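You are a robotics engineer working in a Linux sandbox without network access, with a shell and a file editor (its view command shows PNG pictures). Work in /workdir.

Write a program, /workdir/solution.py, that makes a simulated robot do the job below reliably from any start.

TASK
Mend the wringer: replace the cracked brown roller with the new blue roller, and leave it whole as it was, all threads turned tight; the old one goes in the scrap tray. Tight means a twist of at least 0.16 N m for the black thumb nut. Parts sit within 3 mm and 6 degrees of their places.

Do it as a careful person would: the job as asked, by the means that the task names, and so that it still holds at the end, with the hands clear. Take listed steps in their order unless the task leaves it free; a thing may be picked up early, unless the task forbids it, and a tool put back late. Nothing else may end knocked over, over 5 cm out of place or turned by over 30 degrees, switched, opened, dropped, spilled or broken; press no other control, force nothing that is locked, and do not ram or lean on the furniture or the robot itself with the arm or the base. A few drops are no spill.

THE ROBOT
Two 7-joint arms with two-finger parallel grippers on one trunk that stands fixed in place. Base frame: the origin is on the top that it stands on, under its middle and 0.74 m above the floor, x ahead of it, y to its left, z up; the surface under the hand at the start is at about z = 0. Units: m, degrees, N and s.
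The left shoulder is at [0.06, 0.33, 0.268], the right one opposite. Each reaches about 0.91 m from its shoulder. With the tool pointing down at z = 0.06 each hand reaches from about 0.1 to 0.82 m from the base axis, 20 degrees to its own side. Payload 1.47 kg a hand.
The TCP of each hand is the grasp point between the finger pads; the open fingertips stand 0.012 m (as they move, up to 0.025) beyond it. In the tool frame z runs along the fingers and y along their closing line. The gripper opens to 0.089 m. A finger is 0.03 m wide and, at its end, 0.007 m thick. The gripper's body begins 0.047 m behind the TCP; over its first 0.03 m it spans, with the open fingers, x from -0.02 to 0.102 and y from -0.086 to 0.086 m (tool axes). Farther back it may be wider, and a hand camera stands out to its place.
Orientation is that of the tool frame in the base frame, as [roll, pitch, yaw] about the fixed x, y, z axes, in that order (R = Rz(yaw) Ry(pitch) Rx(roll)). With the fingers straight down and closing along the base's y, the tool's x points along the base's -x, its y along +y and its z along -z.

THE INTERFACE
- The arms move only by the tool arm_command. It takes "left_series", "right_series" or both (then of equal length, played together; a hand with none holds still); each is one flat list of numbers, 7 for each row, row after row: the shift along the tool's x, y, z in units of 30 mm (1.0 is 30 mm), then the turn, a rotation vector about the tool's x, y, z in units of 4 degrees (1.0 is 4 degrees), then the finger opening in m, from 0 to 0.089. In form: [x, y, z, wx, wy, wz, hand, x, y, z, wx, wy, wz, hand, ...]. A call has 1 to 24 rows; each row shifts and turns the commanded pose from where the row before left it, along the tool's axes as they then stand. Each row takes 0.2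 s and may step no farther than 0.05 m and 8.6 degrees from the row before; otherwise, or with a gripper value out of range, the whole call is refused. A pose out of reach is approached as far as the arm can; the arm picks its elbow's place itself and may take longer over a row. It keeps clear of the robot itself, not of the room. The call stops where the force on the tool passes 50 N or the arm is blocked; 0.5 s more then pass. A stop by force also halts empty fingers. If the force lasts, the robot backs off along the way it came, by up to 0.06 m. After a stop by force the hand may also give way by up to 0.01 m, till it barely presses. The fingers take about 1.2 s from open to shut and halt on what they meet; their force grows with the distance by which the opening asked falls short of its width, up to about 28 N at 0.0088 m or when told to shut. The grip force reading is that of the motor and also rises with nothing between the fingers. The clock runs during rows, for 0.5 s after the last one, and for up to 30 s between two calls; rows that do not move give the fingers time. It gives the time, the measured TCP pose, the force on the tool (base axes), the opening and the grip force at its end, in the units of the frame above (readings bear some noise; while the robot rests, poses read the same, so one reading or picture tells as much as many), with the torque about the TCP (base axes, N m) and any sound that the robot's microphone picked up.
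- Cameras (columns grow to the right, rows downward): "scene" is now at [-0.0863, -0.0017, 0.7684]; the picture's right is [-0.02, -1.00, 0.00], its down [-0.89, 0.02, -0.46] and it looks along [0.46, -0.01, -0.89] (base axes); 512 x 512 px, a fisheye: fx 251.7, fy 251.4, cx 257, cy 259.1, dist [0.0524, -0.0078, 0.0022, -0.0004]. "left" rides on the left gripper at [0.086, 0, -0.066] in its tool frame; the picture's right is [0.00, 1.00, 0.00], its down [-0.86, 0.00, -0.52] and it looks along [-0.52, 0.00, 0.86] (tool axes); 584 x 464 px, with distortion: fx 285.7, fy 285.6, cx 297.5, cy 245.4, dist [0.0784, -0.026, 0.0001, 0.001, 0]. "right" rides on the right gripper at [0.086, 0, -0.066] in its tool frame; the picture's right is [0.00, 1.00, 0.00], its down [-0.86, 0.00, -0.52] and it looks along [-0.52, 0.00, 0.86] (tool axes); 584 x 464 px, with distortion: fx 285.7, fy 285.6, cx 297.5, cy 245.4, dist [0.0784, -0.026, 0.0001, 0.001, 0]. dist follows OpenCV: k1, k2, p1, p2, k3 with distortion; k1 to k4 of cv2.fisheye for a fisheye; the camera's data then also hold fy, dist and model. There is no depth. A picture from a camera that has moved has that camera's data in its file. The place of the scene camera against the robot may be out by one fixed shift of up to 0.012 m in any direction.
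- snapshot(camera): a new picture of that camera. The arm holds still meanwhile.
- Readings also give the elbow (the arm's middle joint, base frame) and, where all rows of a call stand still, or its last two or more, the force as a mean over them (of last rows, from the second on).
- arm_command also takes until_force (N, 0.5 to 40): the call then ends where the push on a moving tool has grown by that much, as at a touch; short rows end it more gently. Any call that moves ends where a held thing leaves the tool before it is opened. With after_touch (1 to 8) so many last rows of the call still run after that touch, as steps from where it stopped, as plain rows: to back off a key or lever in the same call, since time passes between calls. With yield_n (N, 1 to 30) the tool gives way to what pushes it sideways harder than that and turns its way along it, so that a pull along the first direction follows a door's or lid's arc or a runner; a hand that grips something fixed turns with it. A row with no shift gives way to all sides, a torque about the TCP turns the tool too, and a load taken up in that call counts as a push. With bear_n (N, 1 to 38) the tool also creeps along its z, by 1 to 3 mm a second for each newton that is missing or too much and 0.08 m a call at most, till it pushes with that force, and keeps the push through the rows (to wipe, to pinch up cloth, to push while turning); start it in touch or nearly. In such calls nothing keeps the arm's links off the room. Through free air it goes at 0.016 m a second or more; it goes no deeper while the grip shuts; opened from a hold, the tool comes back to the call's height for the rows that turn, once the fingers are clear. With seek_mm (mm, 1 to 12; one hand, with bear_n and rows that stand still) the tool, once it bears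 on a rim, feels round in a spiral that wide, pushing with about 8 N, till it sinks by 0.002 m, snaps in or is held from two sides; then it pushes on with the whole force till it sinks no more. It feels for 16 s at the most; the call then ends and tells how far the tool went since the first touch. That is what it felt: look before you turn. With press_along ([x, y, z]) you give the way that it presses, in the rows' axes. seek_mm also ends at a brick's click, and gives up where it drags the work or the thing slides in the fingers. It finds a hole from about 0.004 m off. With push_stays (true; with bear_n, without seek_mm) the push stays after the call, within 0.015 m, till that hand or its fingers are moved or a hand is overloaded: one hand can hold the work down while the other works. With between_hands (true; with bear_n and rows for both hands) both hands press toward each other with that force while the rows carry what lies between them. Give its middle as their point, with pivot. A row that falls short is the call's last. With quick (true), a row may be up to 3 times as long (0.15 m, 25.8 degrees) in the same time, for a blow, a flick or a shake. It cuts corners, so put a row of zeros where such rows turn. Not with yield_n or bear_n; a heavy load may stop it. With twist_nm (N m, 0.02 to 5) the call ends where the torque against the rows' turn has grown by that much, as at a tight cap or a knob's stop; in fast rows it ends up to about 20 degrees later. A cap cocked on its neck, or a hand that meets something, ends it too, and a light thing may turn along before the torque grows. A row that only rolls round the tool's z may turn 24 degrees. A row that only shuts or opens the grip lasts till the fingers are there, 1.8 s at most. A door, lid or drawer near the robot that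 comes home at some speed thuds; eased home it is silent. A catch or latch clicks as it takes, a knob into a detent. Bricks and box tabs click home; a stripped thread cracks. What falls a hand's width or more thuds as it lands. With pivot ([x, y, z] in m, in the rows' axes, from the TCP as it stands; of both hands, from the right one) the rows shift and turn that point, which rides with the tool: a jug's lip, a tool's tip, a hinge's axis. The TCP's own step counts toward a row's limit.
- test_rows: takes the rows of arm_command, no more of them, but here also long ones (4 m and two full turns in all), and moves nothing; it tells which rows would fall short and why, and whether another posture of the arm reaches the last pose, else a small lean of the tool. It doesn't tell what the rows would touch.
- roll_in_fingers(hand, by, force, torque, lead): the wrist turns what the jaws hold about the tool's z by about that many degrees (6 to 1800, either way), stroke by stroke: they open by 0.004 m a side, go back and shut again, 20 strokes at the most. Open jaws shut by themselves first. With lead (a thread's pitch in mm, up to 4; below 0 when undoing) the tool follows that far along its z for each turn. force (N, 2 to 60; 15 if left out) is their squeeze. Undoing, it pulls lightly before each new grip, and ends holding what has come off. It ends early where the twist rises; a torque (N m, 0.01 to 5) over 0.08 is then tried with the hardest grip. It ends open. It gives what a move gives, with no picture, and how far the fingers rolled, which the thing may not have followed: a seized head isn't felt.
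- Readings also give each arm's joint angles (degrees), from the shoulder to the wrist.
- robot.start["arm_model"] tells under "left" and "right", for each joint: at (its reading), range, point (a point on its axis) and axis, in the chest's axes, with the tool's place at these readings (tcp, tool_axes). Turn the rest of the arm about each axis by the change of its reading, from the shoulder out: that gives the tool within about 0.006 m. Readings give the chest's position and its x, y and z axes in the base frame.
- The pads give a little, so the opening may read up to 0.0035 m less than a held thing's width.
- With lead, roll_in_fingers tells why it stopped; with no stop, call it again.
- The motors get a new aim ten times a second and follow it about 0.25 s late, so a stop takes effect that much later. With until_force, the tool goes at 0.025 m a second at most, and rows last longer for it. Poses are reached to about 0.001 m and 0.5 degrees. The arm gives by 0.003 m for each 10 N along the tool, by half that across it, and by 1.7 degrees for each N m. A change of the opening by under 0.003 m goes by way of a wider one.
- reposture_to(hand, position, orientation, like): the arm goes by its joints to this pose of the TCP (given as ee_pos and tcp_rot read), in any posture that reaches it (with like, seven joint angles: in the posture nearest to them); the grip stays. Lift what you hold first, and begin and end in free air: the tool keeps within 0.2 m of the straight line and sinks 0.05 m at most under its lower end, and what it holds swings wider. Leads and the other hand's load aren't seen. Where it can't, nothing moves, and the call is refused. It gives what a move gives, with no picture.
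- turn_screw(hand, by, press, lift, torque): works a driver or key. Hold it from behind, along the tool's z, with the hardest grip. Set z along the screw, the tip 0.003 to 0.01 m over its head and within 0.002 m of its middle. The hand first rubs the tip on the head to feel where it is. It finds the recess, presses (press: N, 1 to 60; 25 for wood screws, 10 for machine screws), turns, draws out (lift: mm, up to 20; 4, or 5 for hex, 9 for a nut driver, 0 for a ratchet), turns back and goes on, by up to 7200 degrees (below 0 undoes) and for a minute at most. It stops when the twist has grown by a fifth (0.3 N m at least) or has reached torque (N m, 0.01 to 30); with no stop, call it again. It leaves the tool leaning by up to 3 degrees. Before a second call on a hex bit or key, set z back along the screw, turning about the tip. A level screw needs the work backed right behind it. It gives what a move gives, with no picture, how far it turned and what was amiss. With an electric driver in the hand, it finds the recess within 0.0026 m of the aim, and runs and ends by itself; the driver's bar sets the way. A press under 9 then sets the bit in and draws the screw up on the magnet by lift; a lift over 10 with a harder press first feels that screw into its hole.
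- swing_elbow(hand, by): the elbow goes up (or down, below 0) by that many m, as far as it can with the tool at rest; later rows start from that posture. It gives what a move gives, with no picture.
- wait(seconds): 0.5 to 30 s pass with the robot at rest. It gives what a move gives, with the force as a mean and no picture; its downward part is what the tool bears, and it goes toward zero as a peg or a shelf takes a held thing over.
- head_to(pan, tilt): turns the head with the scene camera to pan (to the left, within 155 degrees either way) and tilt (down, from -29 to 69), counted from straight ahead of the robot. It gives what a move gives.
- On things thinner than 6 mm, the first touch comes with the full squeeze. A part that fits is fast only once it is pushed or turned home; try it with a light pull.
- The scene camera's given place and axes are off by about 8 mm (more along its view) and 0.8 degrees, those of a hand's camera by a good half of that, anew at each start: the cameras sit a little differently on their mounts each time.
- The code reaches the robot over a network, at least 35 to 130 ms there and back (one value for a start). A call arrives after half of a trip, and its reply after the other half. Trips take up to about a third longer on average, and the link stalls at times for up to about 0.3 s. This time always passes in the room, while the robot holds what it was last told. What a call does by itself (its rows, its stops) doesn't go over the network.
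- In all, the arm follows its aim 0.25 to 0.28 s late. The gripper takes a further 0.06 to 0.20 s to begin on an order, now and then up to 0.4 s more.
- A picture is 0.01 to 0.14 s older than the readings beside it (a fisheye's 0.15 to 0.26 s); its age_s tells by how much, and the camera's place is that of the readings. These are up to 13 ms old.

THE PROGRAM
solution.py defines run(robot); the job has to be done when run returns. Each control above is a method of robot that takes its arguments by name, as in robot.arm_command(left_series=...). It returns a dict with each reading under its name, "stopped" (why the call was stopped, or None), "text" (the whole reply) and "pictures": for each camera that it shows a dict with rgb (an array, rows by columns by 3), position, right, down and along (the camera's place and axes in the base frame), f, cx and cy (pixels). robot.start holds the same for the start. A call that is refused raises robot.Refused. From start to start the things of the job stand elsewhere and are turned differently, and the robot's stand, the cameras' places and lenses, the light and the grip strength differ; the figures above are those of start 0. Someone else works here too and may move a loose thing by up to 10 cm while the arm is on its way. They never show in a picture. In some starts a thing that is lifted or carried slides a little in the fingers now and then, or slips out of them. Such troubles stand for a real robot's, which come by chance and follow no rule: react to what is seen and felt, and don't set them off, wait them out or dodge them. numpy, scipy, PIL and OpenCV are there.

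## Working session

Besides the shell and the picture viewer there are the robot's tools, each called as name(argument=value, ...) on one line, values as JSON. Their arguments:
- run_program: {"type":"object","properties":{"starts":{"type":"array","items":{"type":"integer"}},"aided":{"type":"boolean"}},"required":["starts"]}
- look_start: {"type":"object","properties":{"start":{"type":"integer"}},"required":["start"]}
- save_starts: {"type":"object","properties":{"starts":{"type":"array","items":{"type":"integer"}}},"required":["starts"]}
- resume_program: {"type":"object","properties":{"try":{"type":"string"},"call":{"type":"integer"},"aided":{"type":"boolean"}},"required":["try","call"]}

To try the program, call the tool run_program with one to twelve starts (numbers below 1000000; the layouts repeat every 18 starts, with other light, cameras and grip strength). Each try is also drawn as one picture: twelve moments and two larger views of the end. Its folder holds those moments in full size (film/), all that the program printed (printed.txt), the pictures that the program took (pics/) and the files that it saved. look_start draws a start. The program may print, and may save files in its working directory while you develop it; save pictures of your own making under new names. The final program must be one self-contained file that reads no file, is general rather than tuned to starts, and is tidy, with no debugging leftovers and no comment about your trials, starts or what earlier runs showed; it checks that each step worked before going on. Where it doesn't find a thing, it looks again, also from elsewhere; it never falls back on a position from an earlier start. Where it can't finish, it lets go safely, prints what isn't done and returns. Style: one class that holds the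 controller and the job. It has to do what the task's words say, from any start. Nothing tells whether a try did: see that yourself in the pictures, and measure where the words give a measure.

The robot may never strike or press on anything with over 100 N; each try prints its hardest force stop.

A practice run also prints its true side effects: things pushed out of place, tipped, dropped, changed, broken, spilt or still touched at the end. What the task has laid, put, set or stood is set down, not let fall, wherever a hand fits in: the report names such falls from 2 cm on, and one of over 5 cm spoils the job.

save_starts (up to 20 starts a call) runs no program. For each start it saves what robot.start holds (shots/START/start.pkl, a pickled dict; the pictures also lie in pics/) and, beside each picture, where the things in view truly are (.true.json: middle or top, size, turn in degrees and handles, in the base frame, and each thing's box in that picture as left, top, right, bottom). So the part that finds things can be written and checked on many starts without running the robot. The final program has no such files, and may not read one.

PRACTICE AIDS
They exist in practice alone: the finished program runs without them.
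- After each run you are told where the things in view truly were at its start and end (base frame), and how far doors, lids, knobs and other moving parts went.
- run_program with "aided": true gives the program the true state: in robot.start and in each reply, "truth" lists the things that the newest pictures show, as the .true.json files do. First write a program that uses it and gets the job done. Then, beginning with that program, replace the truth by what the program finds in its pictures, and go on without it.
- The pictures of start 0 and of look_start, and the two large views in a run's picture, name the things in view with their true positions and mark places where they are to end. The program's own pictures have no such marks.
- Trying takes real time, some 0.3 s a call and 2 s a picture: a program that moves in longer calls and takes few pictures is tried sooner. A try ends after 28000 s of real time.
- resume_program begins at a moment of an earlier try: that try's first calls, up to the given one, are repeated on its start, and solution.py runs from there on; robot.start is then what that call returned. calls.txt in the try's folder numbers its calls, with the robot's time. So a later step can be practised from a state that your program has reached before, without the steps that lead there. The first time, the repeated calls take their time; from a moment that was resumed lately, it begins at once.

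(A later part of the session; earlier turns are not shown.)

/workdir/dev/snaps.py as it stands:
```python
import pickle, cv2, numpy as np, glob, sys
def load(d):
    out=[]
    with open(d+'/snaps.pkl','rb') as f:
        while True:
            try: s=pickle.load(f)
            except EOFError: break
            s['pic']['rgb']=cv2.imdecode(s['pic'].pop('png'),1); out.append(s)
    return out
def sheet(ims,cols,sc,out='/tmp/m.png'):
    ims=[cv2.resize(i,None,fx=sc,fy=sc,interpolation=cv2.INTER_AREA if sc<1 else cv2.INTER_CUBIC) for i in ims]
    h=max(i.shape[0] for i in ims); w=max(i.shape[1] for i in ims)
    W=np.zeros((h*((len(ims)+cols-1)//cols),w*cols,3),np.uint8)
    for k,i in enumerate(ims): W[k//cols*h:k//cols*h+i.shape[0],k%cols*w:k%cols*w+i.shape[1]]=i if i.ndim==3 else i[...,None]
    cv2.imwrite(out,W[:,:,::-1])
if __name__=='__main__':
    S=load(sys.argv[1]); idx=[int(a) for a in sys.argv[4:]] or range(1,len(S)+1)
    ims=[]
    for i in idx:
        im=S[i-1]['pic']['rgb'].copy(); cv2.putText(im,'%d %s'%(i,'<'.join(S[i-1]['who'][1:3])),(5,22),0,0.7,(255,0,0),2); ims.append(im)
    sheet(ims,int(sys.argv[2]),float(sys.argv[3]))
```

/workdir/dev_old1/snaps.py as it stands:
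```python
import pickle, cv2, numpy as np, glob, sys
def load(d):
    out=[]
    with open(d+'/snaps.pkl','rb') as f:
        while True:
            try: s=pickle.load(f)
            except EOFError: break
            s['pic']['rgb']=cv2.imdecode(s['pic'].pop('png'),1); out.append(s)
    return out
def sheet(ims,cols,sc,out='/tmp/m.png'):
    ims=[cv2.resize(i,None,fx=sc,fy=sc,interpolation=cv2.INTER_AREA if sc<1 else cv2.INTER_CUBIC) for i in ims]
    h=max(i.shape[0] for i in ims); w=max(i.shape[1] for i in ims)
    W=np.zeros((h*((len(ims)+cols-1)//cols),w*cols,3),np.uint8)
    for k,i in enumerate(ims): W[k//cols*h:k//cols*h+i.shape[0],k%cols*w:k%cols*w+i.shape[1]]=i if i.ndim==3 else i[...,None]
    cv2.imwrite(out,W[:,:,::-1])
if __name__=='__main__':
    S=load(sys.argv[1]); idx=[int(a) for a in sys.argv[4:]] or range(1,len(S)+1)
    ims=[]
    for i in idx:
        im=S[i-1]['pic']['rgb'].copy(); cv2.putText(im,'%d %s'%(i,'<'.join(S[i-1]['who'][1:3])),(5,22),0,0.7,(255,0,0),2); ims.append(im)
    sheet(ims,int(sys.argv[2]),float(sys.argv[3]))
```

```bash
cd /workdir && cat dev/p3.py dev/p4.py
```

```text
    # ---- vision

    def look(self, camera):
        picture = self.robot.snapshot(camera=camera)['pictures'][camera]
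        view = dict(picture, camera=camera, stated=np.eye(4), fingers=[])
        view['stated'][:3] = np.transpose([view['right'], view['down'], view['along'], view['position']])
        view['tones'] = tones(view['rgb'])
        if camera in HANDS:
            view['fingers'] = [placed(self.tool(camera), solid) for solid in finger_solids(self.width(camera))]
        return view

    def eye(self, view):
        return view['stated'] @ self.mount[view['camera']]

    def unhidden(self, view, solids=()):
        """Mask of the pixels that neither the fingers nor the given solids cover."""
        covered = np.zeros(view['rgb'].shape[:2], np.uint8)
        for solid in [*view['fingers'], *solids]:
            between = np.concatenate([solid, (solid[:, None] + solid[::3]).reshape(-1, 3) / 2])
            fill_hull(covered, project(view, self.eye(view), between), 1)
        margin = 3 if view['camera'] in self.calibrated else 16
        return cv2.dilate(covered, np.ones((2 * margin + 1,) * 2, np.uint8)) == 0

    def votes(self, views, colour, points, hiding=()):
        """For a grid of points: how many views show the colour there, and how many show the place."""
        shown, seen = 0.0, 0.0
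        for view in views:
            pixels, clear = project(view, self.eye(view), points), self.unhidden(view, hiding)
            shown = shown + look_up(colour_mask(view['tones'], colour) & clear, pixels)
            seen = seen + look_up(clear, pixels)
        return shown, seen

    def match(self, views, name, centre, reach, cell=0.004, avoid=()):
        """The best level placement of a thing's pattern within `reach` of `centre`, and its score."""
        pattern = self.part(name).pattern
        twins = [placed(pose, solid) for other, pose in self.poses.items() for solid in self.part(other).solids
                 if other != name and other not in self.lost and self.part(other).colour == self.part(name).colour]
        half = int(max(np.linalg.norm(region[:, :2], axis=1).max() for _, region, _ in pattern) / cell) + 1
        size = 2 * (int(reach / cell) + half) + 1
        places = grid(np.subtract(centre[:2], cell * (size // 2)), cell, (size, size), 0.0)
        layers = []
        for colour, region, _ in pattern:
            shown, seen = self.votes(views, colour, places + [0, 0, region[0, 2]], twins)
            layers.append(np.minimum(shown / np.maximum(0.7 * seen, 1.0), 1.0).astype(np.float32))
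        allowed = np.linalg.norm(places[..., :2] - centre[:2], axis=2) <= reach
        for point in avoid:
            allowed &= np.linalg.norm(places[..., :2] - point[:2], axis=2) > 0.025
        best, best_score = None, -np.inf
        for yaw in (0,) if is_small(name) else range(0, 180, 3):
            score = np.where(allowed, 0.0, -9.0)
            for layer, (_, region, weight) in zip(layers, pattern):
                kernel = np.zeros((2 * half + 1,) * 2, np.float32)
                fill_hull(kernel, placed(turn('z', yaw), region)[:, :2] / cell + half, 1)
                score += cv2.filter2D(layer, -1, kernel * (weight / kernel.sum()))
            if score.max() > best_score:
                best_score = score.max()
                best = shift(*places.reshape(-1, 3)[score.argmax()]) @ turn('z', yaw)
        return best, best_score

    def outline(self, view, solids, pose):
        """Points on the solids' silhouette (in their own frame) with its outward normals in the picture."""
        eye, points, normals, hulls = self.eye(view), [], [], []
        flats = []
        for solid in solids:
            seen = placed(inv(eye) @ pose, solid)
            flats.append((seen[:, :2] / np.maximum(seen[:, 2:], 0.004)).astype(np.float32))
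            hulls.append(cv2.convexHull(flats[-1], returnPoints=False)[:, 0])
        for index, (solid, hull) in enumerate(zip(solids, hulls)):
            others = [flats[j][hulls[j]] for j in range(len(solids)) if j != index]
            for a, b in zip(solid[hull], solid[np.roll(hull, -1)]):
                count = int(np.clip(np.linalg.norm(b - a) / 0.002, 1, 30))
                for point in a + np.outer((np.arange(count) + 0.5) / count, b - a):
                    seen = placed(inv(eye) @ pose, point)
                    flat = tuple(seen[:2] / max(seen[2], 0.004))
                    if all(cv2.pointPolygonTest(other, flat, False) < 0 for other in others):
                        points.append(point)
                        normals.append(point + 0.01 * (b - a))
        points, ahead = np.array(points), np.array(normals)
        along = project(view, eye, placed(pose, ahead)) - project(view, eye, placed(pose, points))
        return points, along[:, ::-1] * [1, -1] / np.linalg.norm(along, axis=1)[:, None]

    def edges(self, view, part, pose, reach):
        """Outline points, their normals, the pixels of the edges found across them, and weights."""
        points, normals = self.outline(view, part.outlined, pose)
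        pixels = project(view, self.eye(view), placed(pose, points))
        steps = np.arange(-reach - 2.0, reach + 2.1, 0.5)
        lines = pixels[:, None] + steps[:, None] * normals[:, None]
        profile = look_up(view['tones'] @ np.float32(part.mix), lines)
        clear = look_up(self.unhidden(view, [placed(pose, solid) for solid in part.hiding]), lines) > 0.99
        fall = (profile[:, :-8] + profile[:, 2:-6] - profile[:, 6:-2] - profile[:, 8:]) / 2
        fall = np.where(clear[:, :-8] & clear[:, 8:], np.maximum(fall, 0), 0)
        steps = steps[4:-4]
        peak = np.argmax(fall * (1 - 0.4 * np.abs(steps) / reach), axis=1)
        near = fall ** 4 * (np.abs(steps - steps[peak, None]) <= 2) + 1e-12
        found = pixels + normals * ((near @ steps) / near.sum(1))[:, None]
        weights = np.clip(fall.max(1) / 0.3, 0, 1) ** 2
        usable = clear[:, len(clear[0]) // 2 - 4] & clear[:, len(clear[0]) // 2 + 4]
        return points[usable], normals[usable], found[usable], weights[usable]

    def fit(self, views, part, pose, slack=None, reaches=(12, 8, 5, 3, 3), mount_slack=None):
        """Fits a thing's outline to the edges in the views.

        `slack` tells how far the pose may shift (m) and turn (degrees) about its own axes, by default
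        on its level; with `mount_slack` the camera's mount is fitted along. Returns the pose and the
        share of the outline that lies on an edge."""
        def changed(frame, change):
            return frame @ shift(*change[:3]) @ spin(np.radians(change[3:6]))

        camera, slack = views[0]['camera'], slack or (0.01, 0.01, 0, 0, 0, 8 * bool(part.period))
        scales = np.r_[slack, np.zeros(6) if mount_slack is None else mount_slack, 1.0]
        free, state = np.flatnonzero(scales), np.zeros(13)
        start, mount, support = pose, self.mount[camera], 0.0
        for reach in reaches:
            found = [self.edges(view, part, pose, reach) for view in views]
            weights = np.concatenate([edges[3] for edges in found])
            if len(weights) < 8:
                return pose, 0.0

            def misfit(values):
                change = values * scales
                thing, fixing = changed(start, change[:6]), changed(mount, change[6:12])
                return np.nan_to_num(np.concatenate([
                    np.sum((project(view, view['stated'] @ fixing, placed(thing, points)) - pixels) * normals, 1)
                    for view, (points, normals, pixels, _) in zip(views, found)]) + change[12])

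            residuals = misfit(state)
            slopes = np.transpose([(misfit(state + 0.01 * np.eye(13)[i]) - residuals) / 0.01 for i in free])
            step = np.zeros(len(free))
            for spread in np.geomspace(reach, 0.25 * reach, 6):
                trust = 0.3 * weights / (1 + ((residuals + slopes @ step) / spread) ** 2) ** 2
                step = -np.linalg.solve(slopes.T @ (trust[:, None] * slopes) + np.eye(len(free)),
                                        slopes.T @ (trust * residuals) + state[free])
            state[free] += step
            pose = changed(start, (state * scales)[:6])
            self.mount[camera] = changed(mount, (state * scales)[6:12])
            support = np.mean(weights * (np.abs(misfit(state) - state[12] / 2) < 1.5))
        return pose, support

    def silhouette(self, view, solids, pose):
        image = np.zeros(view['rgb'].shape[:2], np.uint8)
        for solid in solids:
            fill_hull(image, project(view, self.eye(view), placed(pose, solid)), 1)
        return image

    def agreement(self, views, solids, colour, pose):
        """How well the solids' silhouette and a colour cover each other in the views, from 0 to 1."""
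        both, either = 0, 1
        for view in views:
            drawn, shown = self.silhouette(view, solids, pose), colour_mask(view['tones'], colour)
            counted = cv2.dilate(drawn, np.ones((41, 41), np.uint8)) & self.unhidden(view)
            both, either = both + np.sum(drawn & shown & counted), either + np.sum((drawn | shown) & counted)
        return both / either

    def steel_share(self, views, part, pose):
        """How much of the place of a bearing's spring shows steel."""
        places = [self.silhouette(view, part.hiding, pose) & self.unhidden(view) for view in views]
        steel = sum(np.sum(place & colour_mask(view['tones'], 'steel')) for place, view in zip(places, views))
        return steel / (np.sum(places) + 1)

    # ---- the room

    def pillars(self):
        return np.array([*map(self.shoulder, HANDS), (0.0, 0.0)])

    def pillar_distance(self, points):
        return np.linalg.norm(points[..., None, :2] - self.pillars(), axis=-1).min(-1)

    def pillar_gap(self, points):
        """Clearance of points from the robot's columns, which carry wider parts above."""
        return (self.pillar_distance(points) - np.where(points[:, 2] > 0.17, 0.1, 0.06)).min()

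    def chart(self, views):
        """Maps the heights of what stays: bare table, low things and the tall white leaflet."""
        floor = grid(MAP_CORNER, MAP_CELL, MAP_SHAPE, 0.0)
        bare = self.votes(views, 'table', floor)[0] > 0.5
        _, labels, sizes, _ = cv2.connectedComponentsWithStats(cv2.erode(np.uint8(bare), np.ones((7, 7), np.uint8)))
        top = cv2.convexHull(cv2.findNonZero(np.uint8(labels == 1 + sizes[1:, cv2.CC_STAT_AREA].argmax())))
        top = fill_hull(np.zeros(MAP_SHAPE, np.uint8), top[:, 0], 1) > 0
        ground = np.where(bare & top, 0, LOW).astype(np.float32)
        unknown = ~bare & (self.footprints(self.poses, 0.03) == 0) & (self.pillar_distance(floor) > 0.13)
        unknown = cv2.morphologyEx(np.uint8(unknown), cv2.MORPH_OPEN, np.ones((9, 9), np.uint8)) > 0
        for z in np.arange(0.07, 0.26, 0.03):
            white, table = (self.votes(views, colour, floor + [0, 0, z])[0] for colour in ('white', 'table'))
            ground[(white > 1.5) & (table < 0.5) & unknown] = z + 0.03
        ground = np.where(unknown, cv2.dilate(ground, np.ones((9, 9), np.uint8)), ground)
        ground[self.footprints(self.poses, 0.015) > 0] = 0
        self.ground = cv2.morphologyEx(ground, cv2.MORPH_OPEN, np.ones((3, 3), np.uint8))

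    def footprints(self, names, margin, ground=None):
        heights = np.zeros(MAP_SHAPE, np.float32) if ground is None else ground
        for name in names:
            for solid in self.part(name).solids:
                points = placed(self.poses[name], solid)
                layer = fill_hull(np.zeros_like(heights), (points[:, :2] - MAP_CORNER) / MAP_CELL, points[:, 2].max())
                heights = np.maximum(heights, layer)
        size = 2 * round(margin / MAP_CELL) + 1
        return cv2.dilate(heights, cv2.getStructuringElement(cv2.MORPH_ELLIPSE, (size, size)))

    def heights(self, margin, without=()):
        return self.footprints([name for name in self.poses if name not in without], margin, self.ground)

    def headroom(self, heights, points):
        cells = np.round((points[:, :2] - MAP_CORNER) / MAP_CELL).astype(int)
        columns, rows = np.clip(cells, 0, np.subtract(MAP_SHAPE[::-1], 1)).T
        return (points[:, 2] - heights[rows, columns]).min()

    def set_ground(self, place, height):
        """Corrects the low part of the map round a place."""
        near = np.linalg.norm(grid(MAP_CORNER - place[:2], MAP_CELL, MAP_SHAPE, 0.0), axis=2) < 0.05
        self.ground[near & (self.ground <= LOW)] = height

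    def parking(self, name, home=None):
        """Free places on the table for a part as (cost, pose), those handiest to `home` first."""
        home, part = self.poses[name] if home is None else home, self.part(name)
        floor = grid(MAP_CORNER, MAP_CELL, MAP_SHAPE, 0.0)
        room = cv2.distanceTransform(np.uint8(self.heights(0.0, [] if part.loose else [name]) == 0), cv2.DIST_L2, 5) * MAP_CELL
        room = np.minimum(room, self.pillar_distance(floor) - 0.11)
        places = floor[::4, ::4]
        radius = np.linalg.norm(places[..., :2] - self.shoulder(self.hands[0]), axis=2)
        costs = np.linalg.norm(places[..., :2] - home[:2, 3], axis=2) * 4 + np.maximum(abs(radius - 0.42) - 0.12, 0) * 15
        length = 0.0 if is_small(name) else np.ptp(np.concatenate(part.solids)[:, 0])
        roomy, spots = 0.14 if part.loose else 0.075, []
        for swing in range(-180, 180, 30) if part.period else (0,):
            level = turn('z', bearing_of(home[:3, 0]) + swing)
            spine = placed(level, [[x, 0, 0] for x in np.linspace(-length / 2, length / 2, 9)])
            clear = np.min([look_up(room, ((places + point)[..., :2] - MAP_CORNER) / MAP_CELL) for point in spine], 0)
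            total = np.where(clear > 0.05, costs + abs(swing) / 240 + np.maximum(roomy - clear, 0) * 20, np.inf)
            while total.min() < 6:
                place = places.reshape(-1, 3)[total.argmin()]
                spots.append((total.min(), shift(*place) @ level))
                total[np.linalg.norm(places - place, axis=2) < 0.035] = np.inf
        return sorted(spots, key=first)[:400]

    # ---- planning

    def route(self, hand, start, end, load=None, without=()):
        """Tool poses from start to end that pass round the shoulder and low over all things, or None.

        `load` holds the points of a carried part in the tool's frame."""
        def polar(pose):
            azimuth, heading = self.azimuth(hand, pose[:3, 3]), self.heading(hand, pose)
            tilt = turn_vector(inv(downward(azimuth + heading)) @ pose)
            return np.array([azimuth, np.linalg.norm(pose[:2, 3] - self.shoulder(hand)), heading, *tilt])

        def misses_pillars(path):
            gaps = [self.pillar_gap(placed(pose, load)) for pose in (start, end, *path)]
            return min(gaps) > min(0.015, *gaps[:2]) - 0.004

        heights, points = self.heights(0.02, without), gripper_points(self.opening[hand])
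        points = points if load is None else np.concatenate([points, load])
        origin, goal = polar(start), polar(end)
        span = np.abs(goal - origin)
        count = int(max(span[0] / 3, span[1] / 0.02, (span[0] + span[2]) / 7, span[3:].max() / 0.1)) + 3
        best, best_cost = None, np.inf
        for bulge, timing in itertools.product((0.0, -0.05, 0.05, 0.1, 0.2), (1.0, 0.5, 2.0)):
            level = []
            for share in np.linspace(0, 1, count + int(abs(bulge) / 0.01)):
                azimuth, radius, heading, *tilt = origin + (goal - origin) * share ** np.array([1, 1, timing, 1, 1, 1])
                radius += bulge * np.sin(np.pi * share)
                level.append(shift(*self.shoulder(hand)) @ turn('z', azimuth) @ shift(radius) @ downward(heading) @ spin(tilt))
            needed = np.array([0.018 - self.headroom(heights, placed(pose, points)) for pose in level])
            needed[[0, -1]] = np.maximum(needed[[0, -1]], [start[2, 3], end[2, 3]])
            needed[1:-1] = maximum_filter1d(needed[1:-1], 3)
            needed = np.minimum(np.maximum.accumulate(needed), np.maximum.accumulate(needed[::-1])[::-1])
            path = [shift(z=z) @ pose for z, pose in zip(needed, level)]
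            cost = needed.max() + 0.3 * needed.mean() + 0.3 * abs(bulge) + 0.01 * (timing != 1)
            if cost < best_cost and (load is None or misses_pillars(path)):
                best, best_cost = path, cost
        return best

    def ways_out(self, hand, name, tool, load, seated):
        """Ways for the tool to lead a part clear of its place: upward, and out of the wringer then sideways."""
        up = shift(z=ENTRY[kind_of(name)] + 0.008 if seated else 0.02) @ tool
        ways = [[up]]
        if seated and kind_of(name) in ('bearing', 'roller'):
            heights, gripper = self.heights(0.01, [name]), gripper_points(self.part(name).opening)
            for side in (0.095, -0.095):
                steps = [shift(*self.poses['wringer'][:3, 1] * side * share) @ up for share in np.linspace(0.4, 1, 7)]
                room = min(self.headroom(heights, placed(step, np.concatenate([gripper, load]))) for step in steps)
                if room > 0.002 and self.pillar_gap(placed(steps[-1], load)) > 0.015 and self.solve(hand, steps[-1]) is not None:
                    ways.append([up, steps[-1]])
        return ways

    def haul(self, hand, name, pick, put, grasp):
        """Tool poses that carry a part, held at `grasp` in the tool's frame, to just above `put`; or None."""
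        load, paths = placed(grasp, lattice(self.part(name).solids)), []
        for out, back in itertools.product(self.ways_out(hand, name, pick, load, name in self.seated),
                                           self.ways_out(hand, name, put, load, in_wringer(put @ grasp))):
            path = self.route(hand, out[-1], back[-1], load, [name])
            if path:
                paths.append([*out, *path, *back[::-1]])
        return min(paths, key=effort, default=None)

    def strain(self, hand, pose, opening, maps):
        """How awkward a tool pose is; infinite where it is out of reach or the hand would touch something.

        `maps` are height maps with growing margins."""
        points = placed(pose, gripper_points(opening))
        tight = [self.headroom(heights, points) < 0.001 for heights in maps]
        joints = None if tight[0] else self.solve(hand, pose)
        if joints is None:
            return np.inf
        limits = self.arms[hand]['range']
        spare = np.minimum(joints - limits[:, 0], limits[:, 1] - joints)
        missed = sum(np.allclose(pose, miss, atol=[0.3, 0.3, 0.3, 0.01]) for miss in self.misses)
        posture = np.sum(np.maximum(1 - spare / 20, 0) ** 2) + abs(joints[6]) / 600 + abs(joints[4]) / 150
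        return 0.7 * sum(tight) ** 2 + missed + posture

    def reachable(self, hand, poses):
        rows = self.rows(hand, poses, 4.0, 180.0)
        try:
            reply = self.robot.test_rows(**{hand + '_series': np.ravel(rows).tolist()})
        except self.robot.Refused:
            return False
        return 'every row is in reach' in reply['text']

    def options(self, hand, name, targets):
        """Ways to take a part and set it down, as (cost, tool pose there, tool pose at the target, target)."""
        def rated(pose, tools):
            around = [self.ground] if kind_of(name) == 'bearing' and in_wringer(pose) else maps
            tools = [(cost + self.strain(hand, pose @ tool, part.opening, around), pose @ tool) for cost, tool in tools]
            return sorted((tool for tool in tools if tool[0] < np.inf), key=first)[:3]

        part, found = self.part(name), []
        maps = [self.heights(margin, [name]) for margin in (0.0, 0.005, 0.01)]
        for taking, setting in [(None, as_held(part, self.held[2]))] if self.held else holds(part):
            picks = [(0.0, self.tool(hand))] if self.held else rated(self.poses[name], taking)
            puts = ((cost, target, rated(target, setting)) for cost, target in targets if picks)
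            for cost, target, tools in itertools.islice((put for put in puts if put[2]), 12):
                pairs = [(cost + a + b + abs(self.heading(hand, pick) - self.heading(hand, put)) / 500, pick, put)
                         for a, pick in picks for b, put in tools]
                found += [(total + 0.2 * rank, pick, put, target)
                          for rank, (total, pick, put) in enumerate(sorted(pairs, key=first))]
        return sorted(found, key=first)

    def plan(self, hand, name, targets):
        """The best option for which the robot confirms the whole way, or None. Short, low ways are preferred."""
        def thinned(path, count):
            return [path[i] for i in np.linspace(0, len(path) - 1, count).round().astype(int)]

        options = self.options(hand, name, targets)
        for done in range(0, min(len(options), 160), 20):
            ways = []
            for cost, pick, put, target in options[done:done + 20]:
                path = self.haul(hand, name, pick, put, inv(pick) @ self.poses[name])
                if path:
                    ways.append((cost + effort(path), path, pick, put, target))
            for _, path, pick, put, target in sorted(ways, key=first):
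                there = [] if self.held else thinned(self.route(hand, self.tool(hand), pick), 7) + [pick]
                if self.reachable(hand, [*there, *thinned(path, 14), put]):
                    return pick, put, target
        return None

    # ---- moving about

    def relocate(self, hand, pose):
        """Takes an empty hand up, over to above the pose by its joints, and down to it."""
        here = self.tool(hand)
        for outward in (0.0, 0.1):
            away = turn('z', self.azimuth(hand, here[:3, 3]))[:3, 0] * outward
            self.move(hand, shift(*away) @ at_height(here, max(here[2, 3], 0.36)), step=0.045)
            if self.tool(hand)[2, 3] > 0.34:
                break
        high = at_height(pose, max(pose[2, 3], 0.36))
        if not self.swing(hand, high):
            self.swing(hand, self.around_shoulder(hand, self.azimuth(hand, pose[:3, 3]), 0.35, 0.38, 0))
            self.move(hand, *self.route(hand, self.tool(hand), pose))
        self.move(hand, pose, step=0.045)

    def travel(self, hand, pose):
        """Takes an empty hand over all things to a pose that is open from above."""
        natural = self.solve(hand, self.tool(hand))
        if natural is not None and np.abs(natural - self.joints(hand)).max() < 25:
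            self.move(hand, *self.route(hand, self.tool(hand), pose), pose, step=0.04)
        if gap(self.tool(hand), pose)[0] > 0.006 or gap(self.tool(hand), pose)[1] > 2:
            self.relocate(hand, pose)
        return gap(self.tool(hand), pose)[0] < 0.006

    def stow(self, hand):
        if gap(self.tool(hand), self.lookout(hand))[0] > 0.02:
            self.relocate(hand, self.lookout(hand))

    def overlook(self, hand, point, height=0.2, heading=0.0):
        """Puts the other hand away and takes a picture from above a point."""
        self.stow(HANDS[1 - HANDS.index(hand)])
        radius = np.clip(np.linalg.norm(point[:2] - self.shoulder(hand)), 0.2 if heading else 0.27, 0.68)
        pose = self.around_shoulder(hand, self.azimuth(hand, point), radius, 0.0, 0)
        pose = pose @ turn('z', -heading) @ turn('y', 0 if heading else min((radius - 0.27) * 150, 20))
        needed = 0.03 - self.headroom(self.heights(0.02), placed(pose, gripper_points(OPEN)))
        self.opening[hand] = OPEN
        self.travel(hand, shift(z=max(needed, point[2] + height)) @ pose)
        return self.look(hand)
```

```bash
cd /workdir && cat dev/p5.py; cat dev/hook.py dev/devrun.py
```

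```text
    # ---- finding things

    def survey(self):
        """Pictures of the whole table from both hands and from the head."""
        views = []
        for hand in HANDS:
            self.stow(hand)
            self.grip(hand, OPEN)
        for hand in HANDS:
            for outward, radius in ((-10, 0.33), (-50, 0.33), (95, 0.25), (40, 0.28)):
                if self.swing(hand, self.lookout(hand, outward, radius)):
                    views.append(self.look(hand))
            self.stow(hand)
        self.state = self.robot.head_to(pan=0, tilt=60)
        return views + [self.look('scene')]

    def find_things(self):
        views = self.survey()
        for name in ('wringer', 'tray', 'new roller'):
            pose, score = self.match(views, name, TABLE_MIDDLE, 0.85, 0.006)
            note('found', name, fmt(pose), round(score, 2))
            if score < 0.4:
                views = [self.overlook(self.nearest_hand(pose), pose[:3, 3], 0.35), *self.survey()]
                pose, score = self.match(views, name, TABLE_MIDDLE, 0.85, 0.006)
            if score < 0.3:
                raise RuntimeError(f'the {name} is not to be seen')
            self.poses[name] = pose
        views = views[:-1]
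        ends = [self.poses['wringer'] @ turn('z', yaw) for yaw in (0, 180)]
        self.poses['wringer'] = max(ends, key=lambda frame: self.handle_score(views, frame))
        self.chart(views)
        self.fill_wringer()
        self.lost = {'tray', 'new roller'}
        middle = (self.poses['wringer'] + self.poses['new roller'])[:2, 3] / 2
        self.hands = sorted(HANDS, key=lambda hand: np.linalg.norm(middle - self.shoulder(hand)))

    def handle_score(self, views, frame):
        """How well the views agree on a wooden crank handle at the frame's far end."""
        points = placed(frame, grid((0.19, -0.06), 0.004, (31, 9), 0.128))
        (wood, seen), (table, _) = self.votes(views, 'wood', points), self.votes(views, 'table', points)
        note('handle', ((wood - table).mean(1) / np.maximum(seen.mean(1), 2)).max())
        return ((wood - table).mean(1) / np.maximum(seen.mean(1), 2)).max()

    def fill_wringer(self):
        self.seated = set(SEATS) - {'new roller', 'near spring', 'far spring'}
        self.poses.update({name: self.poses['wringer'] @ SEATS[name] for name in self.seated})

    def seat(self, name):
        """Where a part comes to rest when it is put in; for a nut that is the tip of its rod."""
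        return self.poses['wringer'] @ SEATS[name] @ shift(z=THREAD * (kind_of(name) == 'nut'))

    def nearest_hand(self, pose):
        near = np.linalg.norm(pose[:2, 3] - self.shoulder(self.hands[0])) < 0.7
        return self.hands[0] if near else min(HANDS, key=lambda hand: np.linalg.norm(pose[:2, 3] - self.shoulder(hand)))

    def circle(self, hand, pose, distance):
        """Pictures of a nut on its rod from round about."""
        views, azimuth = [], self.azimuth(hand, pose[:3, 3])
        for heading, lean in ((-135, 0), (-45, 25), (45, 0), (135, 25)):
            aim = shift(*pose[:3, 3]) @ shift(z=0.0135) @ downward(azimuth + heading, lean) @ shift(z=-distance)
            if views:
                self.move(hand, aim)
            else:
                self.travel(hand, aim)
            views.append(self.look(hand))
        return views

    def measure_wringer(self):
        """Measures the two nuts' places, and with them how the working hand's camera sits."""
        hand, rods = self.hands[0], {}
        for name in ('far nut', 'near nut'):
            pose, views = self.poses[name], []
            for distance in (0.05,) if self.calibrated else (0.13, 0.05):
                views += self.circle(hand, pose, distance)
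                reaches = (20, 16, 10, 5, 3, 3) if distance > 0.1 else (10, 5, 3, 3)
                pose, support = self.fit(views, MODELS['nut'], pose, (0.01, 0.01, 0.001, 0, 0, 0), reaches,
                                         None if self.calibrated else (0.004,) * 3 + (0.4,) * 3)
                note('rod', name, fmt(pose), round(support, 2))
            if support < 0.6:
                raise RuntimeError(f'the {name} is not to be seen on the wringer')
            self.calibrated.add(hand)
            rods[name] = pose[:2, 3]
        span = rods['far nut'] - rods['near nut']
        if abs(np.linalg.norm(span) - 2 * ROD_SPAN) > 0.004:
            raise RuntimeError('the nuts are not where the wringer has its rods')
        self.poses['wringer'] = shift(*(rods['near nut'] + span / 2)) @ turn('z', bearing_of(span))
        note('wringer', fmt(self.poses['wringer']), np.linalg.norm(span))
        self.fill_wringer()

    def confirm(self, views, name, pose):
        """Whether the pictures show a thing at a pose; if so, its pose is refined."""
        part, exact = self.part(name), views[-1]['camera'] in self.calibrated
        seen, support = self.fit(views, part, pose)
        distance, degrees = gap(seen, pose)
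        note('confirm', name, fmt(seen), round(support, 2), round(1000 * distance, 1), round(degrees, 1))
        if support < 0.4 or distance > (0.004 if exact else 0.012) or degrees > 6:
            return False
        self.poses[name] = seen
        return True

    def recognise(self, views, name, place):
        """Whether the thing lies at a place; if so, its pose and its way of resting are noted."""
        last, fits = bearing_of(self.poses[name][:3, 0]), []
        on_table = self.headroom(self.heights(0.015, [name]), place[None, :3, 3]) == 0
        for kind in [kind for kind in MODELS if kind_of(kind) == kind_of(name)] if is_small(name) else [name]:
            part = MODELS[kind]
            yaws = np.arange(0, part.period or 1, 30) if is_small(name) else [wrap(2 * (bearing_of(place[:3, 0]) - last)) / 2]
            for yaw, level in itertools.product(yaws, (0.0,) if on_table or name == 'tray' else (0.0, 0.004, 0.01)):
                pose, support = self.fit(views, part, shift(*place[:2, 3], level) @ turn('z', last + yaw))
                cover = max(self.agreement(views, part.outlined + more, part.colour, pose) for more in ([], part.hiding))
                fits.append((support + cover - 10 * level, support, cover, kind, pose))
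        fits.sort(key=lambda fit: -fit[0])
        note('recognise', name, fmt(place), [(fit[3], fmt(fit[4]), round(fit[1], 2), round(fit[2], 2)) for fit in fits[:1] + [f for f in fits if f[3] != fits[0][3]][:1]])
        _, support, cover, kind, pose = fits[0]
        if support < 0.4 or cover < 0.3:
            return False
        self.poses[name], self.models[name] = pose, MODELS[kind]
        self.set_ground(pose[:3, 3], pose[2, 3])
        return True

    def locate(self, name):
        """Looks for a loose thing where it was last, then all over the table. Returns the pictures that show it."""
        wrong, overview = [], None
        for _ in range(6):
            known = self.poses[name]
            hand = self.nearest_hand(known)
            views = [self.overlook(hand, known[:3, 3] * [1, 1, 0], 0.25 if name in ('bar', 'tray') else 0.17)]
            if name not in self.lost and self.confirm(views, name, known):
                return views
            self.lost.add(name)
            place, score = self.match(views, name, known[:3, 3], 0.15, 0.002 if is_small(name) else 0.004, wrong)
            note('match', name, fmt(place), round(score, 2))
            if score > 0.3:
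                self.poses[name] = shift(*(place - known)[:3, 3]) @ known
                if is_small(name):
                    views = [self.overlook(hand, place[:3, 3], 0.08, heading) for heading in (-115, 5, 125)]
                elif gap(place, known)[0] > 0.04:
                    views.append(self.overlook(hand, place[:3, 3], 0.2))
                if self.recognise(views, name, place):
                    self.lost.discard(name)
                    return views
                wrong.append(place[:3, 3])
            elif overview:
                wrong.append(known[:3, 3])
            overview = overview or self.survey()
            self.poses[name], score = self.match(overview, name, TABLE_MIDDLE, 0.85, 0.004, wrong)
            note('search', name, fmt(self.poses[name]), round(score, 2))
        raise RuntimeError(f'the {name} is not to be found')

    # ---- handling parts

    def holding(self, hand):
        return self.width(hand) > self.opening[hand] + 0.006

    def squeeze(self, hand, name):
        part = self.part(name)
        self.grip(hand, 0.0 if part.loose else part.width - 0.014)
        return self.holding(hand) and (part.loose or abs(self.width(hand) - part.width) < 0.004)

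    def let_go(self, hand, name):
        self.grip(hand, self.part(name).opening)
        self.held = None
        self.move(hand, shift(z=HOVER) @ self.tool(hand), step=0.015)

    def choose(self, name, targets):
        """A hand and its plan for taking a part to one of the targets, or else to a handier place.

        The last value tells whether the plan ends at a target."""
        for final in (True, False):
            if not final and is_small(name) and name not in self.seated:
                self.models[name] = loosely(self.part(name))
            places = targets if final or not targets else self.parking(name, targets[0][1])
            for hand in self.hands if places else ():
                farthest = max(np.linalg.norm(pose[:2, 3] - self.shoulder(hand)) for pose in (self.poses[name], places[0][1]))
                if farthest < 0.8 and (hand in self.calibrated or not in_wringer(places[0][1])):
                    if gap(self.tool(hand), self.lookout(hand))[0] < 0.02 or name in self.seated:
                        self.overlook(hand, self.poses[name][:3, 3], 0.15)
                    self.opening[hand] = self.part(name).opening
                    plan = self.plan(hand, name, places)
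                    if plan:
                        return hand, plan, final
        raise RuntimeError(f'no hand can move the {name}')

    def close_in(self, hand, name, pick, views):
        """Brings the fingers round a part and grips it; False if it has gone or is badly held."""
        nominal, part = inv(pick) @ self.poses[name], self.part(name)
        if not self.travel(hand, shift(z=HOVER) @ pick):
            self.misses.append(pick)
            return False
        if name not in self.seated:
            view = self.look(hand)
            if not self.confirm([view], name, self.poses[name]):
                self.misses.append(pick)
                return False
            views = [other for other in views if other['camera'] == hand] + [view]
            self.poses[name] = self.fit(views, part, self.poses[name], reaches=(5, 3, 3))[0]
            pick = self.poses[name] @ inv(nominal)
        self.settle(hand, shift(z=HOVER) @ pick, 0.001)
        stopped = self.move(hand, shift(z=0.002) @ pick, step=0.005, until_force=6)
        if not stopped and self.settle(hand, pick) and self.squeeze(hand, name):
            pose, support = (self.poses[name], 1.0) if part.loose else self.in_fingers(hand, name, self.poses[name])
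            if name in self.seated or (support > 0.3 and gap(pose, self.poses[name])[0] < 0.006):
                self.held = hand, name, inv(self.tool(hand)) @ pose
                return True
        self.misses.append(pick)
        self.let_go(hand, name)
        return False

    def in_fingers(self, hand, name, pose):
        """Where a part lies that has just been gripped: the fingers fix all but its place along them."""
        tool, part = self.tool(hand), self.part(name)
        across = tool[:3, 1]
        along = np.cross(across, [0, 0, 1])
        centre = placed(pose, [0, 0, part.z])
        pose = shift(*across * (across @ (tool[:3, 3] - centre))) @ pose
        if part.period:
            pose = pose @ turn('z', (bearing_of(across) - bearing_of(pose[:3, 0]) + 45) % 90 - 45)
        seen, support = self.fit([self.look(hand)], part, pose, (0.006, 0.006, 0, 0, 0, 0), (16, 10, 5, 3, 3))
        note('in fingers', name, fmt(pose), fmt(seen), round(support, 2), 'along', round(1000 * along @ (seen - pose)[:3, 3], 2))
        return (pose if name == 'bar' else shift(*along * (along @ (seen - pose)[:3, 3])) @ pose), support

    def carry(self, hand, name, put):
        """Lifts the held part and brings it over the tool pose `put`; False if that did not work out."""
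        path = self.haul(hand, name, self.tool(hand), put, self.held[2])
        if not path:
            return False
        if name in self.seated and self.move(hand, path[0], step=0.005, until_force=20) and self.holding(hand):
            raise RuntimeError(f'the {name} sticks in the wringer')
        self.seated.discard(name)
        if self.holding(hand):
            self.move(hand, *path, step=0.025, angle=6)
        return self.holding(hand) and gap(self.tool(hand), path[-1])[0] < 0.008

    def set_down(self, hand, name, put, target):
        """Lowers the held part till it touches and lets go; False if it is lost or meets something."""
        self.settle(hand, shift(z=0.02) @ put, 0.0015)
        for _ in range(2):
            self.move(hand, shift(z=-0.006) @ put, step=0.003, until_force=2.5)
            height = (self.tool(hand) - put)[2, 3]
            if height < 0.009:
                break
        note('set down', name, round(1000 * height, 1), bool(self.state['stopped']))
        if not self.holding(hand):
            return False
        if height > 0.009:
            self.set_ground(target[:3, 3], LOW)
            return False
        self.poses[name] = shift(*(self.tool(hand) - put)[:2, 3]) @ target
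        self.let_go(hand, name)
        if self.part(name).turns_to or self.part(name).loose:
            self.lost.add(name)
        return True

    def sag(self, hand, name):
        """How far the held part has slid down in the fingers."""
        pose = self.tool(hand) @ self.held[2]
        view = self.look(hand)
        seen, support = self.fit([view], self.part(name), pose, (0, 0, 0.004, 0, 0, 0))
        free, more = self.fit([view], self.part(name), pose, (0.004, 0.004, 0.004, 0, 0, 0))
        note('sag', name, fmt(pose), fmt(seen), round(support, 2), fmt(free), round(more, 2))
        return np.clip((pose - seen)[2, 3], 0, 0.008) if support > 0.3 else 0.0

    def fit_in(self, hand, name, put):
        """Lowers a held part onto its rods or into its slots, feeling round where it catches."""
        entry, frame = ENTRY[kind_of(name)], self.poses['wringer']
        self.sag(hand, name)
        for offset in SEARCH:
            aim = shift(*frame[:3, :2] @ offset) @ put
            self.settle(hand, shift(z=entry + 0.009) @ aim, 0.0008)
            for height in (0.006, 0.003):
                self.move(hand, self.steadied(hand, shift(z=entry + height) @ aim), until_force=3)
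            for force in (3, 8):
                self.move(hand, self.steadied(hand, shift(z=-0.005) @ aim), step=0.003, until_force=force)
                height = (self.tool(hand) - put)[2, 3]
                note('fit in', name, np.round(offset, 4), force, round(1000 * height, 1), np.round(1000 * (self.tool(hand) - aim)[:2, 3], 1))
                if not self.holding(hand):
                    return False
                if height < min(0.007, entry / 2):
                    return True
        return False

    def dropped(self, hand, name):
        """Notes that a part has left the fingers, and looks whether it lies in its seat."""
        note('DROPPED', name, fmt(self.tool(hand)))
        pose, seat = self.tool(hand) @ self.held[2], self.seat(name)
        self.held = None
        self.grip(hand, self.part(name).opening)
        self.poses[name] = shift(*pose[:2, 3]) @ turn('z', bearing_of(pose[:3, 0]))
        if np.linalg.norm((pose - seat)[:2, 3]) < 0.02 and in_wringer(pose):
            self.move(hand, shift(z=HOVER) @ self.tool(hand))
            seat = min(self.seats_for(name), key=lambda option: gap(option[1], pose)[1])[1]
            if self.confirm([self.overlook(hand, seat[:3, 3], 0.1)], name, seat):
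                self.poses[name] = seat
                self.seated.add(name)
                return
        self.lost.add(name)

    def deliver(self, hand, name, put, target):
        """Takes the held part to its target; False if it was lost or had to be laid aside."""
        if self.carry(hand, name, put):
            if not in_wringer(target) and self.set_down(hand, name, put, target):
                return True
            if in_wringer(target) and self.fit_in(hand, name, put):
                self.poses[name] = target
                self.seated.add(name)
                if kind_of(name) != 'nut':
                    self.let_go(hand, name)
                return True
        self.lay_aside(hand, name)
        return False

    def lay_aside(self, hand, name):
        """Parks the part that a hand holds; False if it has left the fingers."""
        for _ in range(4):
            if not self.holding(hand):
                self.dropped(hand, name)
                return False
            self.poses[name] = self.tool(hand) @ self.held[2]
            plan = self.plan(hand, name, self.parking(name))
            if not plan:
                break
            _, put, target = plan
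            if self.carry(hand, name, put) and self.set_down(hand, name, put, target):
                return True
        raise RuntimeError(f'there is no place for the {name}')

    def transfer(self, name, targets):
        """Takes a part to one of the (cost, pose) that `targets(name)` lists, turning it upright first if need be."""
        for _ in range(12):
            views = [] if name in self.seated else self.locate(name)
            toppled = self.part(name).turns_to
            hand, (pick, put, target), final = self.choose(name, self.parking(name) if toppled else targets(name))
            goal = put @ inv(pick) @ self.poses[name]
            note('plan', name, hand, final, fmt(pick), np.round(pick[:3, 2], 2), fmt(put), np.round(put[:3, 2], 2))
            if not self.close_in(hand, name, pick, views):
                self.lost |= {name} - self.seated
            elif self.deliver(hand, name, goal @ inv(self.held[2]), target) and final and not toppled:
                return
        raise RuntimeError(f'the {name} could not be moved')

    # ---- the nuts

    def on_rod(self, hand, name, rise, heading):
        """Tool pose for a nut that stands `rise` above the bar; the heading counts from the arm's azimuth."""
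        place = placed(self.poses['wringer'], SEATS[name][:3, 3])
        return shift(*place) @ shift(z=NUT_GRIP + rise) @ downward(self.azimuth(hand, place) + heading)

    def roll_to(self, hand, heading, pitch=0.0, **options):
        now = self.heading(hand, self.tool(hand))
        count = int(abs(now - heading) / 23.9) + 1
        step = (now - heading) / count
        return self.send(hand, [[0, 0, pitch * step / 360 / 0.03, 0, 0, step / 4, self.opening[hand]]] * count, **options)

    def comes_off(self, hand):
        start = self.tool(hand)
        if not self.move(hand, shift(z=0.007) @ start, step=0.002, until_force=4) or not self.holding(hand):
            return True
        self.move(hand, start)
        return False

    def unscrew(self, name):
        hand, lead = self.hands[0], PITCH * STROKE / 360
        self.opening[hand] = MODELS['nut'].opening
        start = self.on_rod(hand, name, 0.0, -STROKE / 2)
        if not self.travel(hand, shift(z=0.03) @ start) or self.move(hand, start, step=0.005, until_force=8):
            raise RuntimeError(f'the fingers do not get round the {name}')
        for stroke in range(20):
            rise = min(stroke * lead, THREAD)
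            self.settle(hand, self.on_rod(hand, name, rise, -STROKE / 2), 0.001)
            if not self.squeeze(hand, name):
                raise RuntimeError(f'the {name} is not between the fingers')
            self.roll_to(hand, STROKE / 2, PITCH)
            if rise > THREAD / 2 and self.comes_off(hand):
                self.held = hand, name, inv(shift(z=NUT_GRIP) @ downward())
                self.seated.discard(name)
                if not self.lay_aside(hand, name):
                    self.transfer(name, self.parking)
                return
            self.grip(hand, 0.042)
            self.roll_to(hand, -STROKE / 2)
        raise RuntimeError(f'the {name} does not come off')

    def screw_on(self, name):
        hand = self.hands[0]
        self.transfer(name, self.seats_for)
        for stroke in range(1, 20):
            if self.roll_to(hand, -STROKE / 2, PITCH, twist_nm=0.12):
                break
            self.grip(hand, 0.042)
            self.roll_to(hand, STROKE / 2)
            self.settle(hand, self.on_rod(hand, name, max(THREAD - stroke * PITCH * STROKE / 360, 0), STROKE / 2), 0.001)
            if not self.squeeze(hand, name):
                raise RuntimeError(f'the {name} is not between the fingers')
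        self.state = self.robot.roll_in_fingers(hand=hand, by=360, force=30, torque=0.25, lead=1000 * PITCH)
        note('tight', stroke, self.state['stopped'], self.state.get('fingers rolled'))
        self.let_go(hand, name)
        self.poses[name] = self.poses['wringer'] @ SEATS[name]
        pose, support = self.fit(self.circle(hand, self.poses[name], 0.05), MODELS['nut'], self.poses[name], (0.003,) * 3 + (0, 0, 0))
        note('nut at', fmt(pose), support)

    # ---- the job

    def seats_for(self, name):
        return [(0.0, self.seat(name)), (1.0, self.seat(name) @ turn('z', 180))]

    def in_tray(self, name):
        self.locate('tray')
        return [(0.0, self.poses['tray'] @ shift(z=0.004) @ turn('z', yaw)) for yaw in (0, 180)]

    def mend(self):
        self.find_things()
        self.measure_wringer()
        for name in ('far nut', 'near nut'):
            self.unscrew(name)
        for name in ('bar', 'far bearing', 'near bearing'):
            self.transfer(name, self.parking)
        self.transfer('old roller', self.in_tray)
        self.locate('old roller')
        for name in ('new roller', 'near bearing', 'far bearing', 'bar'):
            self.transfer(name, self.seats_for)
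        for name in ('near nut', 'far nut'):
            self.screw_on(name)
        for hand in HANDS:
            self.stow(hand)


import pickle as _pickle, time as _time
_LOG = open('log.txt', 'w')
def log(*a):
    print(*a, file=_LOG, flush=True)
class _Spy:
    def __init__(s, robot):
        s._r = robot; s.start = robot.start; s.Refused = robot.Refused; s.n = 0; s.meta = []; s.truth = None; s.last = robot.start
        _pickle.dump(robot.start, open('start.pkl', 'wb'))
    def __getattr__(s, name):
        import sys
        def call(**kw):
            f = sys._getframe(1); who = []
            while f and len(who) < 4 and f.f_code.co_name != 'run':
                if f.f_code.co_name not in ('send', 'move', '<lambda>', '<genexpr>', '<listcomp>'): who.append(f.f_code.co_name)
                f = f.f_back
            try: r = getattr(s._r, name)(**kw)
            except s.Refused as e:
                log('REFUSED', name, who, str(e)[:200]); raise
            h = kw.get('hand') or kw.get('camera') or ('left' if 'left_series' in kw else 'right')
            if 'left_ee_pos' in r: s.last = r
            if name == 'snapshot':
                s.n += 1; s.truth = r.get('truth')
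                pic = dict(r['pictures'][h]); pic['png'] = cv2.imencode('.png', pic.pop('rgb'))[1]
                with open('snaps.pkl', 'ab') as out:
                    _pickle.dump(dict(n=s.n, who=who, camera=h, pic=pic, mem={k: getattr(getattr(s, '__dict__').get('w'), k, None) for k in ('mount', 'poses', 'calibrated', 'seated', 'held', 'opening', 'hands', 'models', 'lost', 'misses')}, ground=cv2.imencode('.png', np.uint8(np.round(s.w.ground * 500)))[1], state=dict({k: v for k, v in s.last.items() if k not in ('pictures', 'text', 'arm_model')}, truth=s.truth)), out)
                log('  snap', s.n, h, '<'.join(who))
                if s.truth and h != 'scene' and who[1] not in ('survey', 'circle'):
                    p = np.array(s.last[h + '_ee_pos'])
                    near = sorted([t for t in s.truth if 'centre' in t and t['name'][:5] not in ('white', 'leafl')], key=lambda t: np.linalg.norm((t['centre'] - p)[:2]))[:2]
                    log('  true', [(t['name'][-7:], t['centre'], t['yaw'], t['tilt']) for t in near])
            elif name == 'test_rows':
                log('  test', '<'.join(who[:2]), r['text'][:150].replace('\n', ' '))
            elif h in ('left', 'right'):
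                log('%6.1f' % r['time'], h[0], '<'.join(who[:3]), r[h + '_ee_pos'], r[h + '_tcp_rot'], 'F', r[h + '_contact_force'], 'T', r[h + '_ft_torque'], 'w', r[h + '_grip_width'], r[h + '_finger_force'],
                    np.round(r[h + '_joint angles']).astype(int).tolist(), (r['stopped'] or '')[20:70], r.get('sound', ''))
            return r
        return call


def fmt(T): return np.round(T[:3, 3] * 1000, 1).tolist(), round(float(bearing_of(T[:3, 0])), 1)
def note(*a): log('#', *[str(x).replace('np.float32', '').replace('np.float64', '') for x in a])
def run(robot):
    import traceback
    robot = _Spy(robot); w = WringerRepair(robot); robot.w = w
    try:
        w.mend()
        print('done', w.state['time'])
    except Exception as e:
        log(traceback.format_exc()); print('FAILED', repr(e), w.state['time'])
    w.look('scene')
```

```bash
cd /workdir && ls runs | tail -12 && ls runs/011_start19 && cat dev/off.py dev/t12.py && nproc && free -g
```

```text
009_start32
009_start33
010_start19
010_start22
010_start23
010_start29
011_start18
011_start19
011_start20
011_start22
011_start25
011_start29
calls.txt
film
film.png
log.txt
pics
printed.txt
snaps.pkl
solution.py
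start.pkl
import sys, os, time, glob, pickle
sys.path.insert(0,'/workdir/dev')
from snaps import load, sheet
src=''.join(open('/workdir/dev/%s.py'%n).read() for n in ('p1','p1b','p2','p3','p4','p5') if os.path.exists('/workdir/dev/%s.py'%n))
exec(compile(src,'main','exec'))
def note(*a): print('#',*[str(x).replace('np.float32','').replace('np.float64','') for x in a])
class Fake:
    class Refused(Exception): pass
    def __init__(s,d): s.start=pickle.load(open(d+'/start.pkl','rb')); s.S=load(d); s.i=0
    def snapshot(s,camera): x=s.S[s.i]; return dict(x['state'],pictures={x['camera']:x['pic']})
def opened(d):
    r=Fake(d); w=WringerRepair(r)
    def view(n):
        r.i=n-1; w.state=r.S[n-1]['state']; w.__dict__.update({k:__import__('copy').deepcopy(x) for k,x in r.S[n-1].get('mem',{}).items() if x is not None and k!='resting'}); w.ground=np.float32(cv2.imdecode(r.S[n-1]['ground'],0))/500 if 'ground' in r.S[n-1] else w.ground; v=w.look(r.S[n-1]['camera']); v['truth']=r.S[n-1]['state'].get('truth'); v['who']=r.S[n-1]['who']; v['tool']=w.tool(v['camera']) if v['camera']!='scene' else None; return v
    return w,view,r
def truths(r,name):
    return [t for s in [r.start]+[x['state'] for x in r.S] for t in s.get('truth') or [] if t['name']==name]
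def draw(w,v,kind,pose,size=None,sc=3):
    im=v['rgb'].copy(); im[~w.unhidden(v)]//=2; im[~w.unhidden(v),0]+=40
    p,n,f,wt=w.edges(v,MODELS[kind],pose,3); px=project(v,w.eye(v),placed(pose,p))
    im=cv2.resize(im,None,fx=sc,fy=sc,interpolation=cv2.INTER_CUBIC)
    for a,b,c in zip(px,f,wt):
        cv2.circle(im,tuple(np.round((a+.5)*sc-.5).astype(int)),1,(255,0,0),-1)
        if c>.3: cv2.circle(im,tuple(np.round((b+.5)*sc-.5).astype(int)),1,(0,255,0),-1)
    if size:
        c=np.nan_to_num(project(v,w.eye(v),placed(pose,np.concatenate(MODELS[kind].outlined).mean(0))),nan=200)
        im=cv2.getRectSubPix(im,(size*sc,size*sc),tuple(c*sc))
    return im
def fmt(T): return np.round(T[:3,3]*1000,1).tolist(), round(float(bearing_of(T[:3,0])),1)
def rechart(w,view,n):
    V=[view(i) for i in range(1,9)]; view(n); keep=dict(w.poses); m=dict(w.mount); c=set(w.calibrated)
    view(10); w.mount={k:np.eye(4) for k in w.mount}; w.poses={k:w.poses[k] for k in ('wringer','tray','new roller')}; w.chart(V)
    return view(n)
exec(open('/workdir/dev/off.py').read())
def near(v,key,p): 
    t=min([t for t in v['truth'] if key in t['name']],key=lambda t:np.linalg.norm(np.array(t['centre'][:2])-p)); return t['centre'],t['yaw'],t['tilt']
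for d,name,sets in (('011_start19','far bearing',[(27,(.339,.290)),(34,(.354,.091)),(40,(.164,-.151))]),('011_start18','near bearing',[(43,(.437,.044)),(69,(.594,.253))]),('011_start25','far bearing',[(63,(.114,-.154))])):
    w,view,r=opened('runs/'+d)
    for n,p in sets:
        V=[view(i) for i in range(n,n+3)]
        print(d,n,V[0]['who'][1:3],near(V[0],'bearing',p))
        t=time.time(); ok=w.recognise(V,name,shift(*p)); print(ok,round(time.time()-t,1),[round(w.steel_share([v],w.part(name),w.poses[name]),2) for v in V])
for d in ('011_start20','011_start22','011_start25','011_start29','011_start18'):
    w,view,r=opened('runs/'+d); out=[]
    for i,s in enumerate(r.S):
        if s['camera']!='scene' and s['who'][1] in ('in_fingers','close_in','sag'):
            v=view(i+1)
            for name in ('near bearing','far bearing'):
                pose=w.poses[name] if s['who'][1]!='sag' or w.held[1]!=name else v['tool']@w.held[2]
                if np.linalg.norm((pose-v['tool'])[:2,3])<0.025 and (pose-v['tool'])[2,3]>-0.1 and 'bar' not in w.seated:
                    out.append('%s %.2f/%.2f'%(s['who'][1][:3],w.steel_share([v],w.part(name),pose),w.fit([v],w.part(name),pose)[1]))
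    print(d,out)
2
               total        used        free      shared  buff/cache   available
Mem:               3           0           3           0           0           3
Swap:              0           0           0
```

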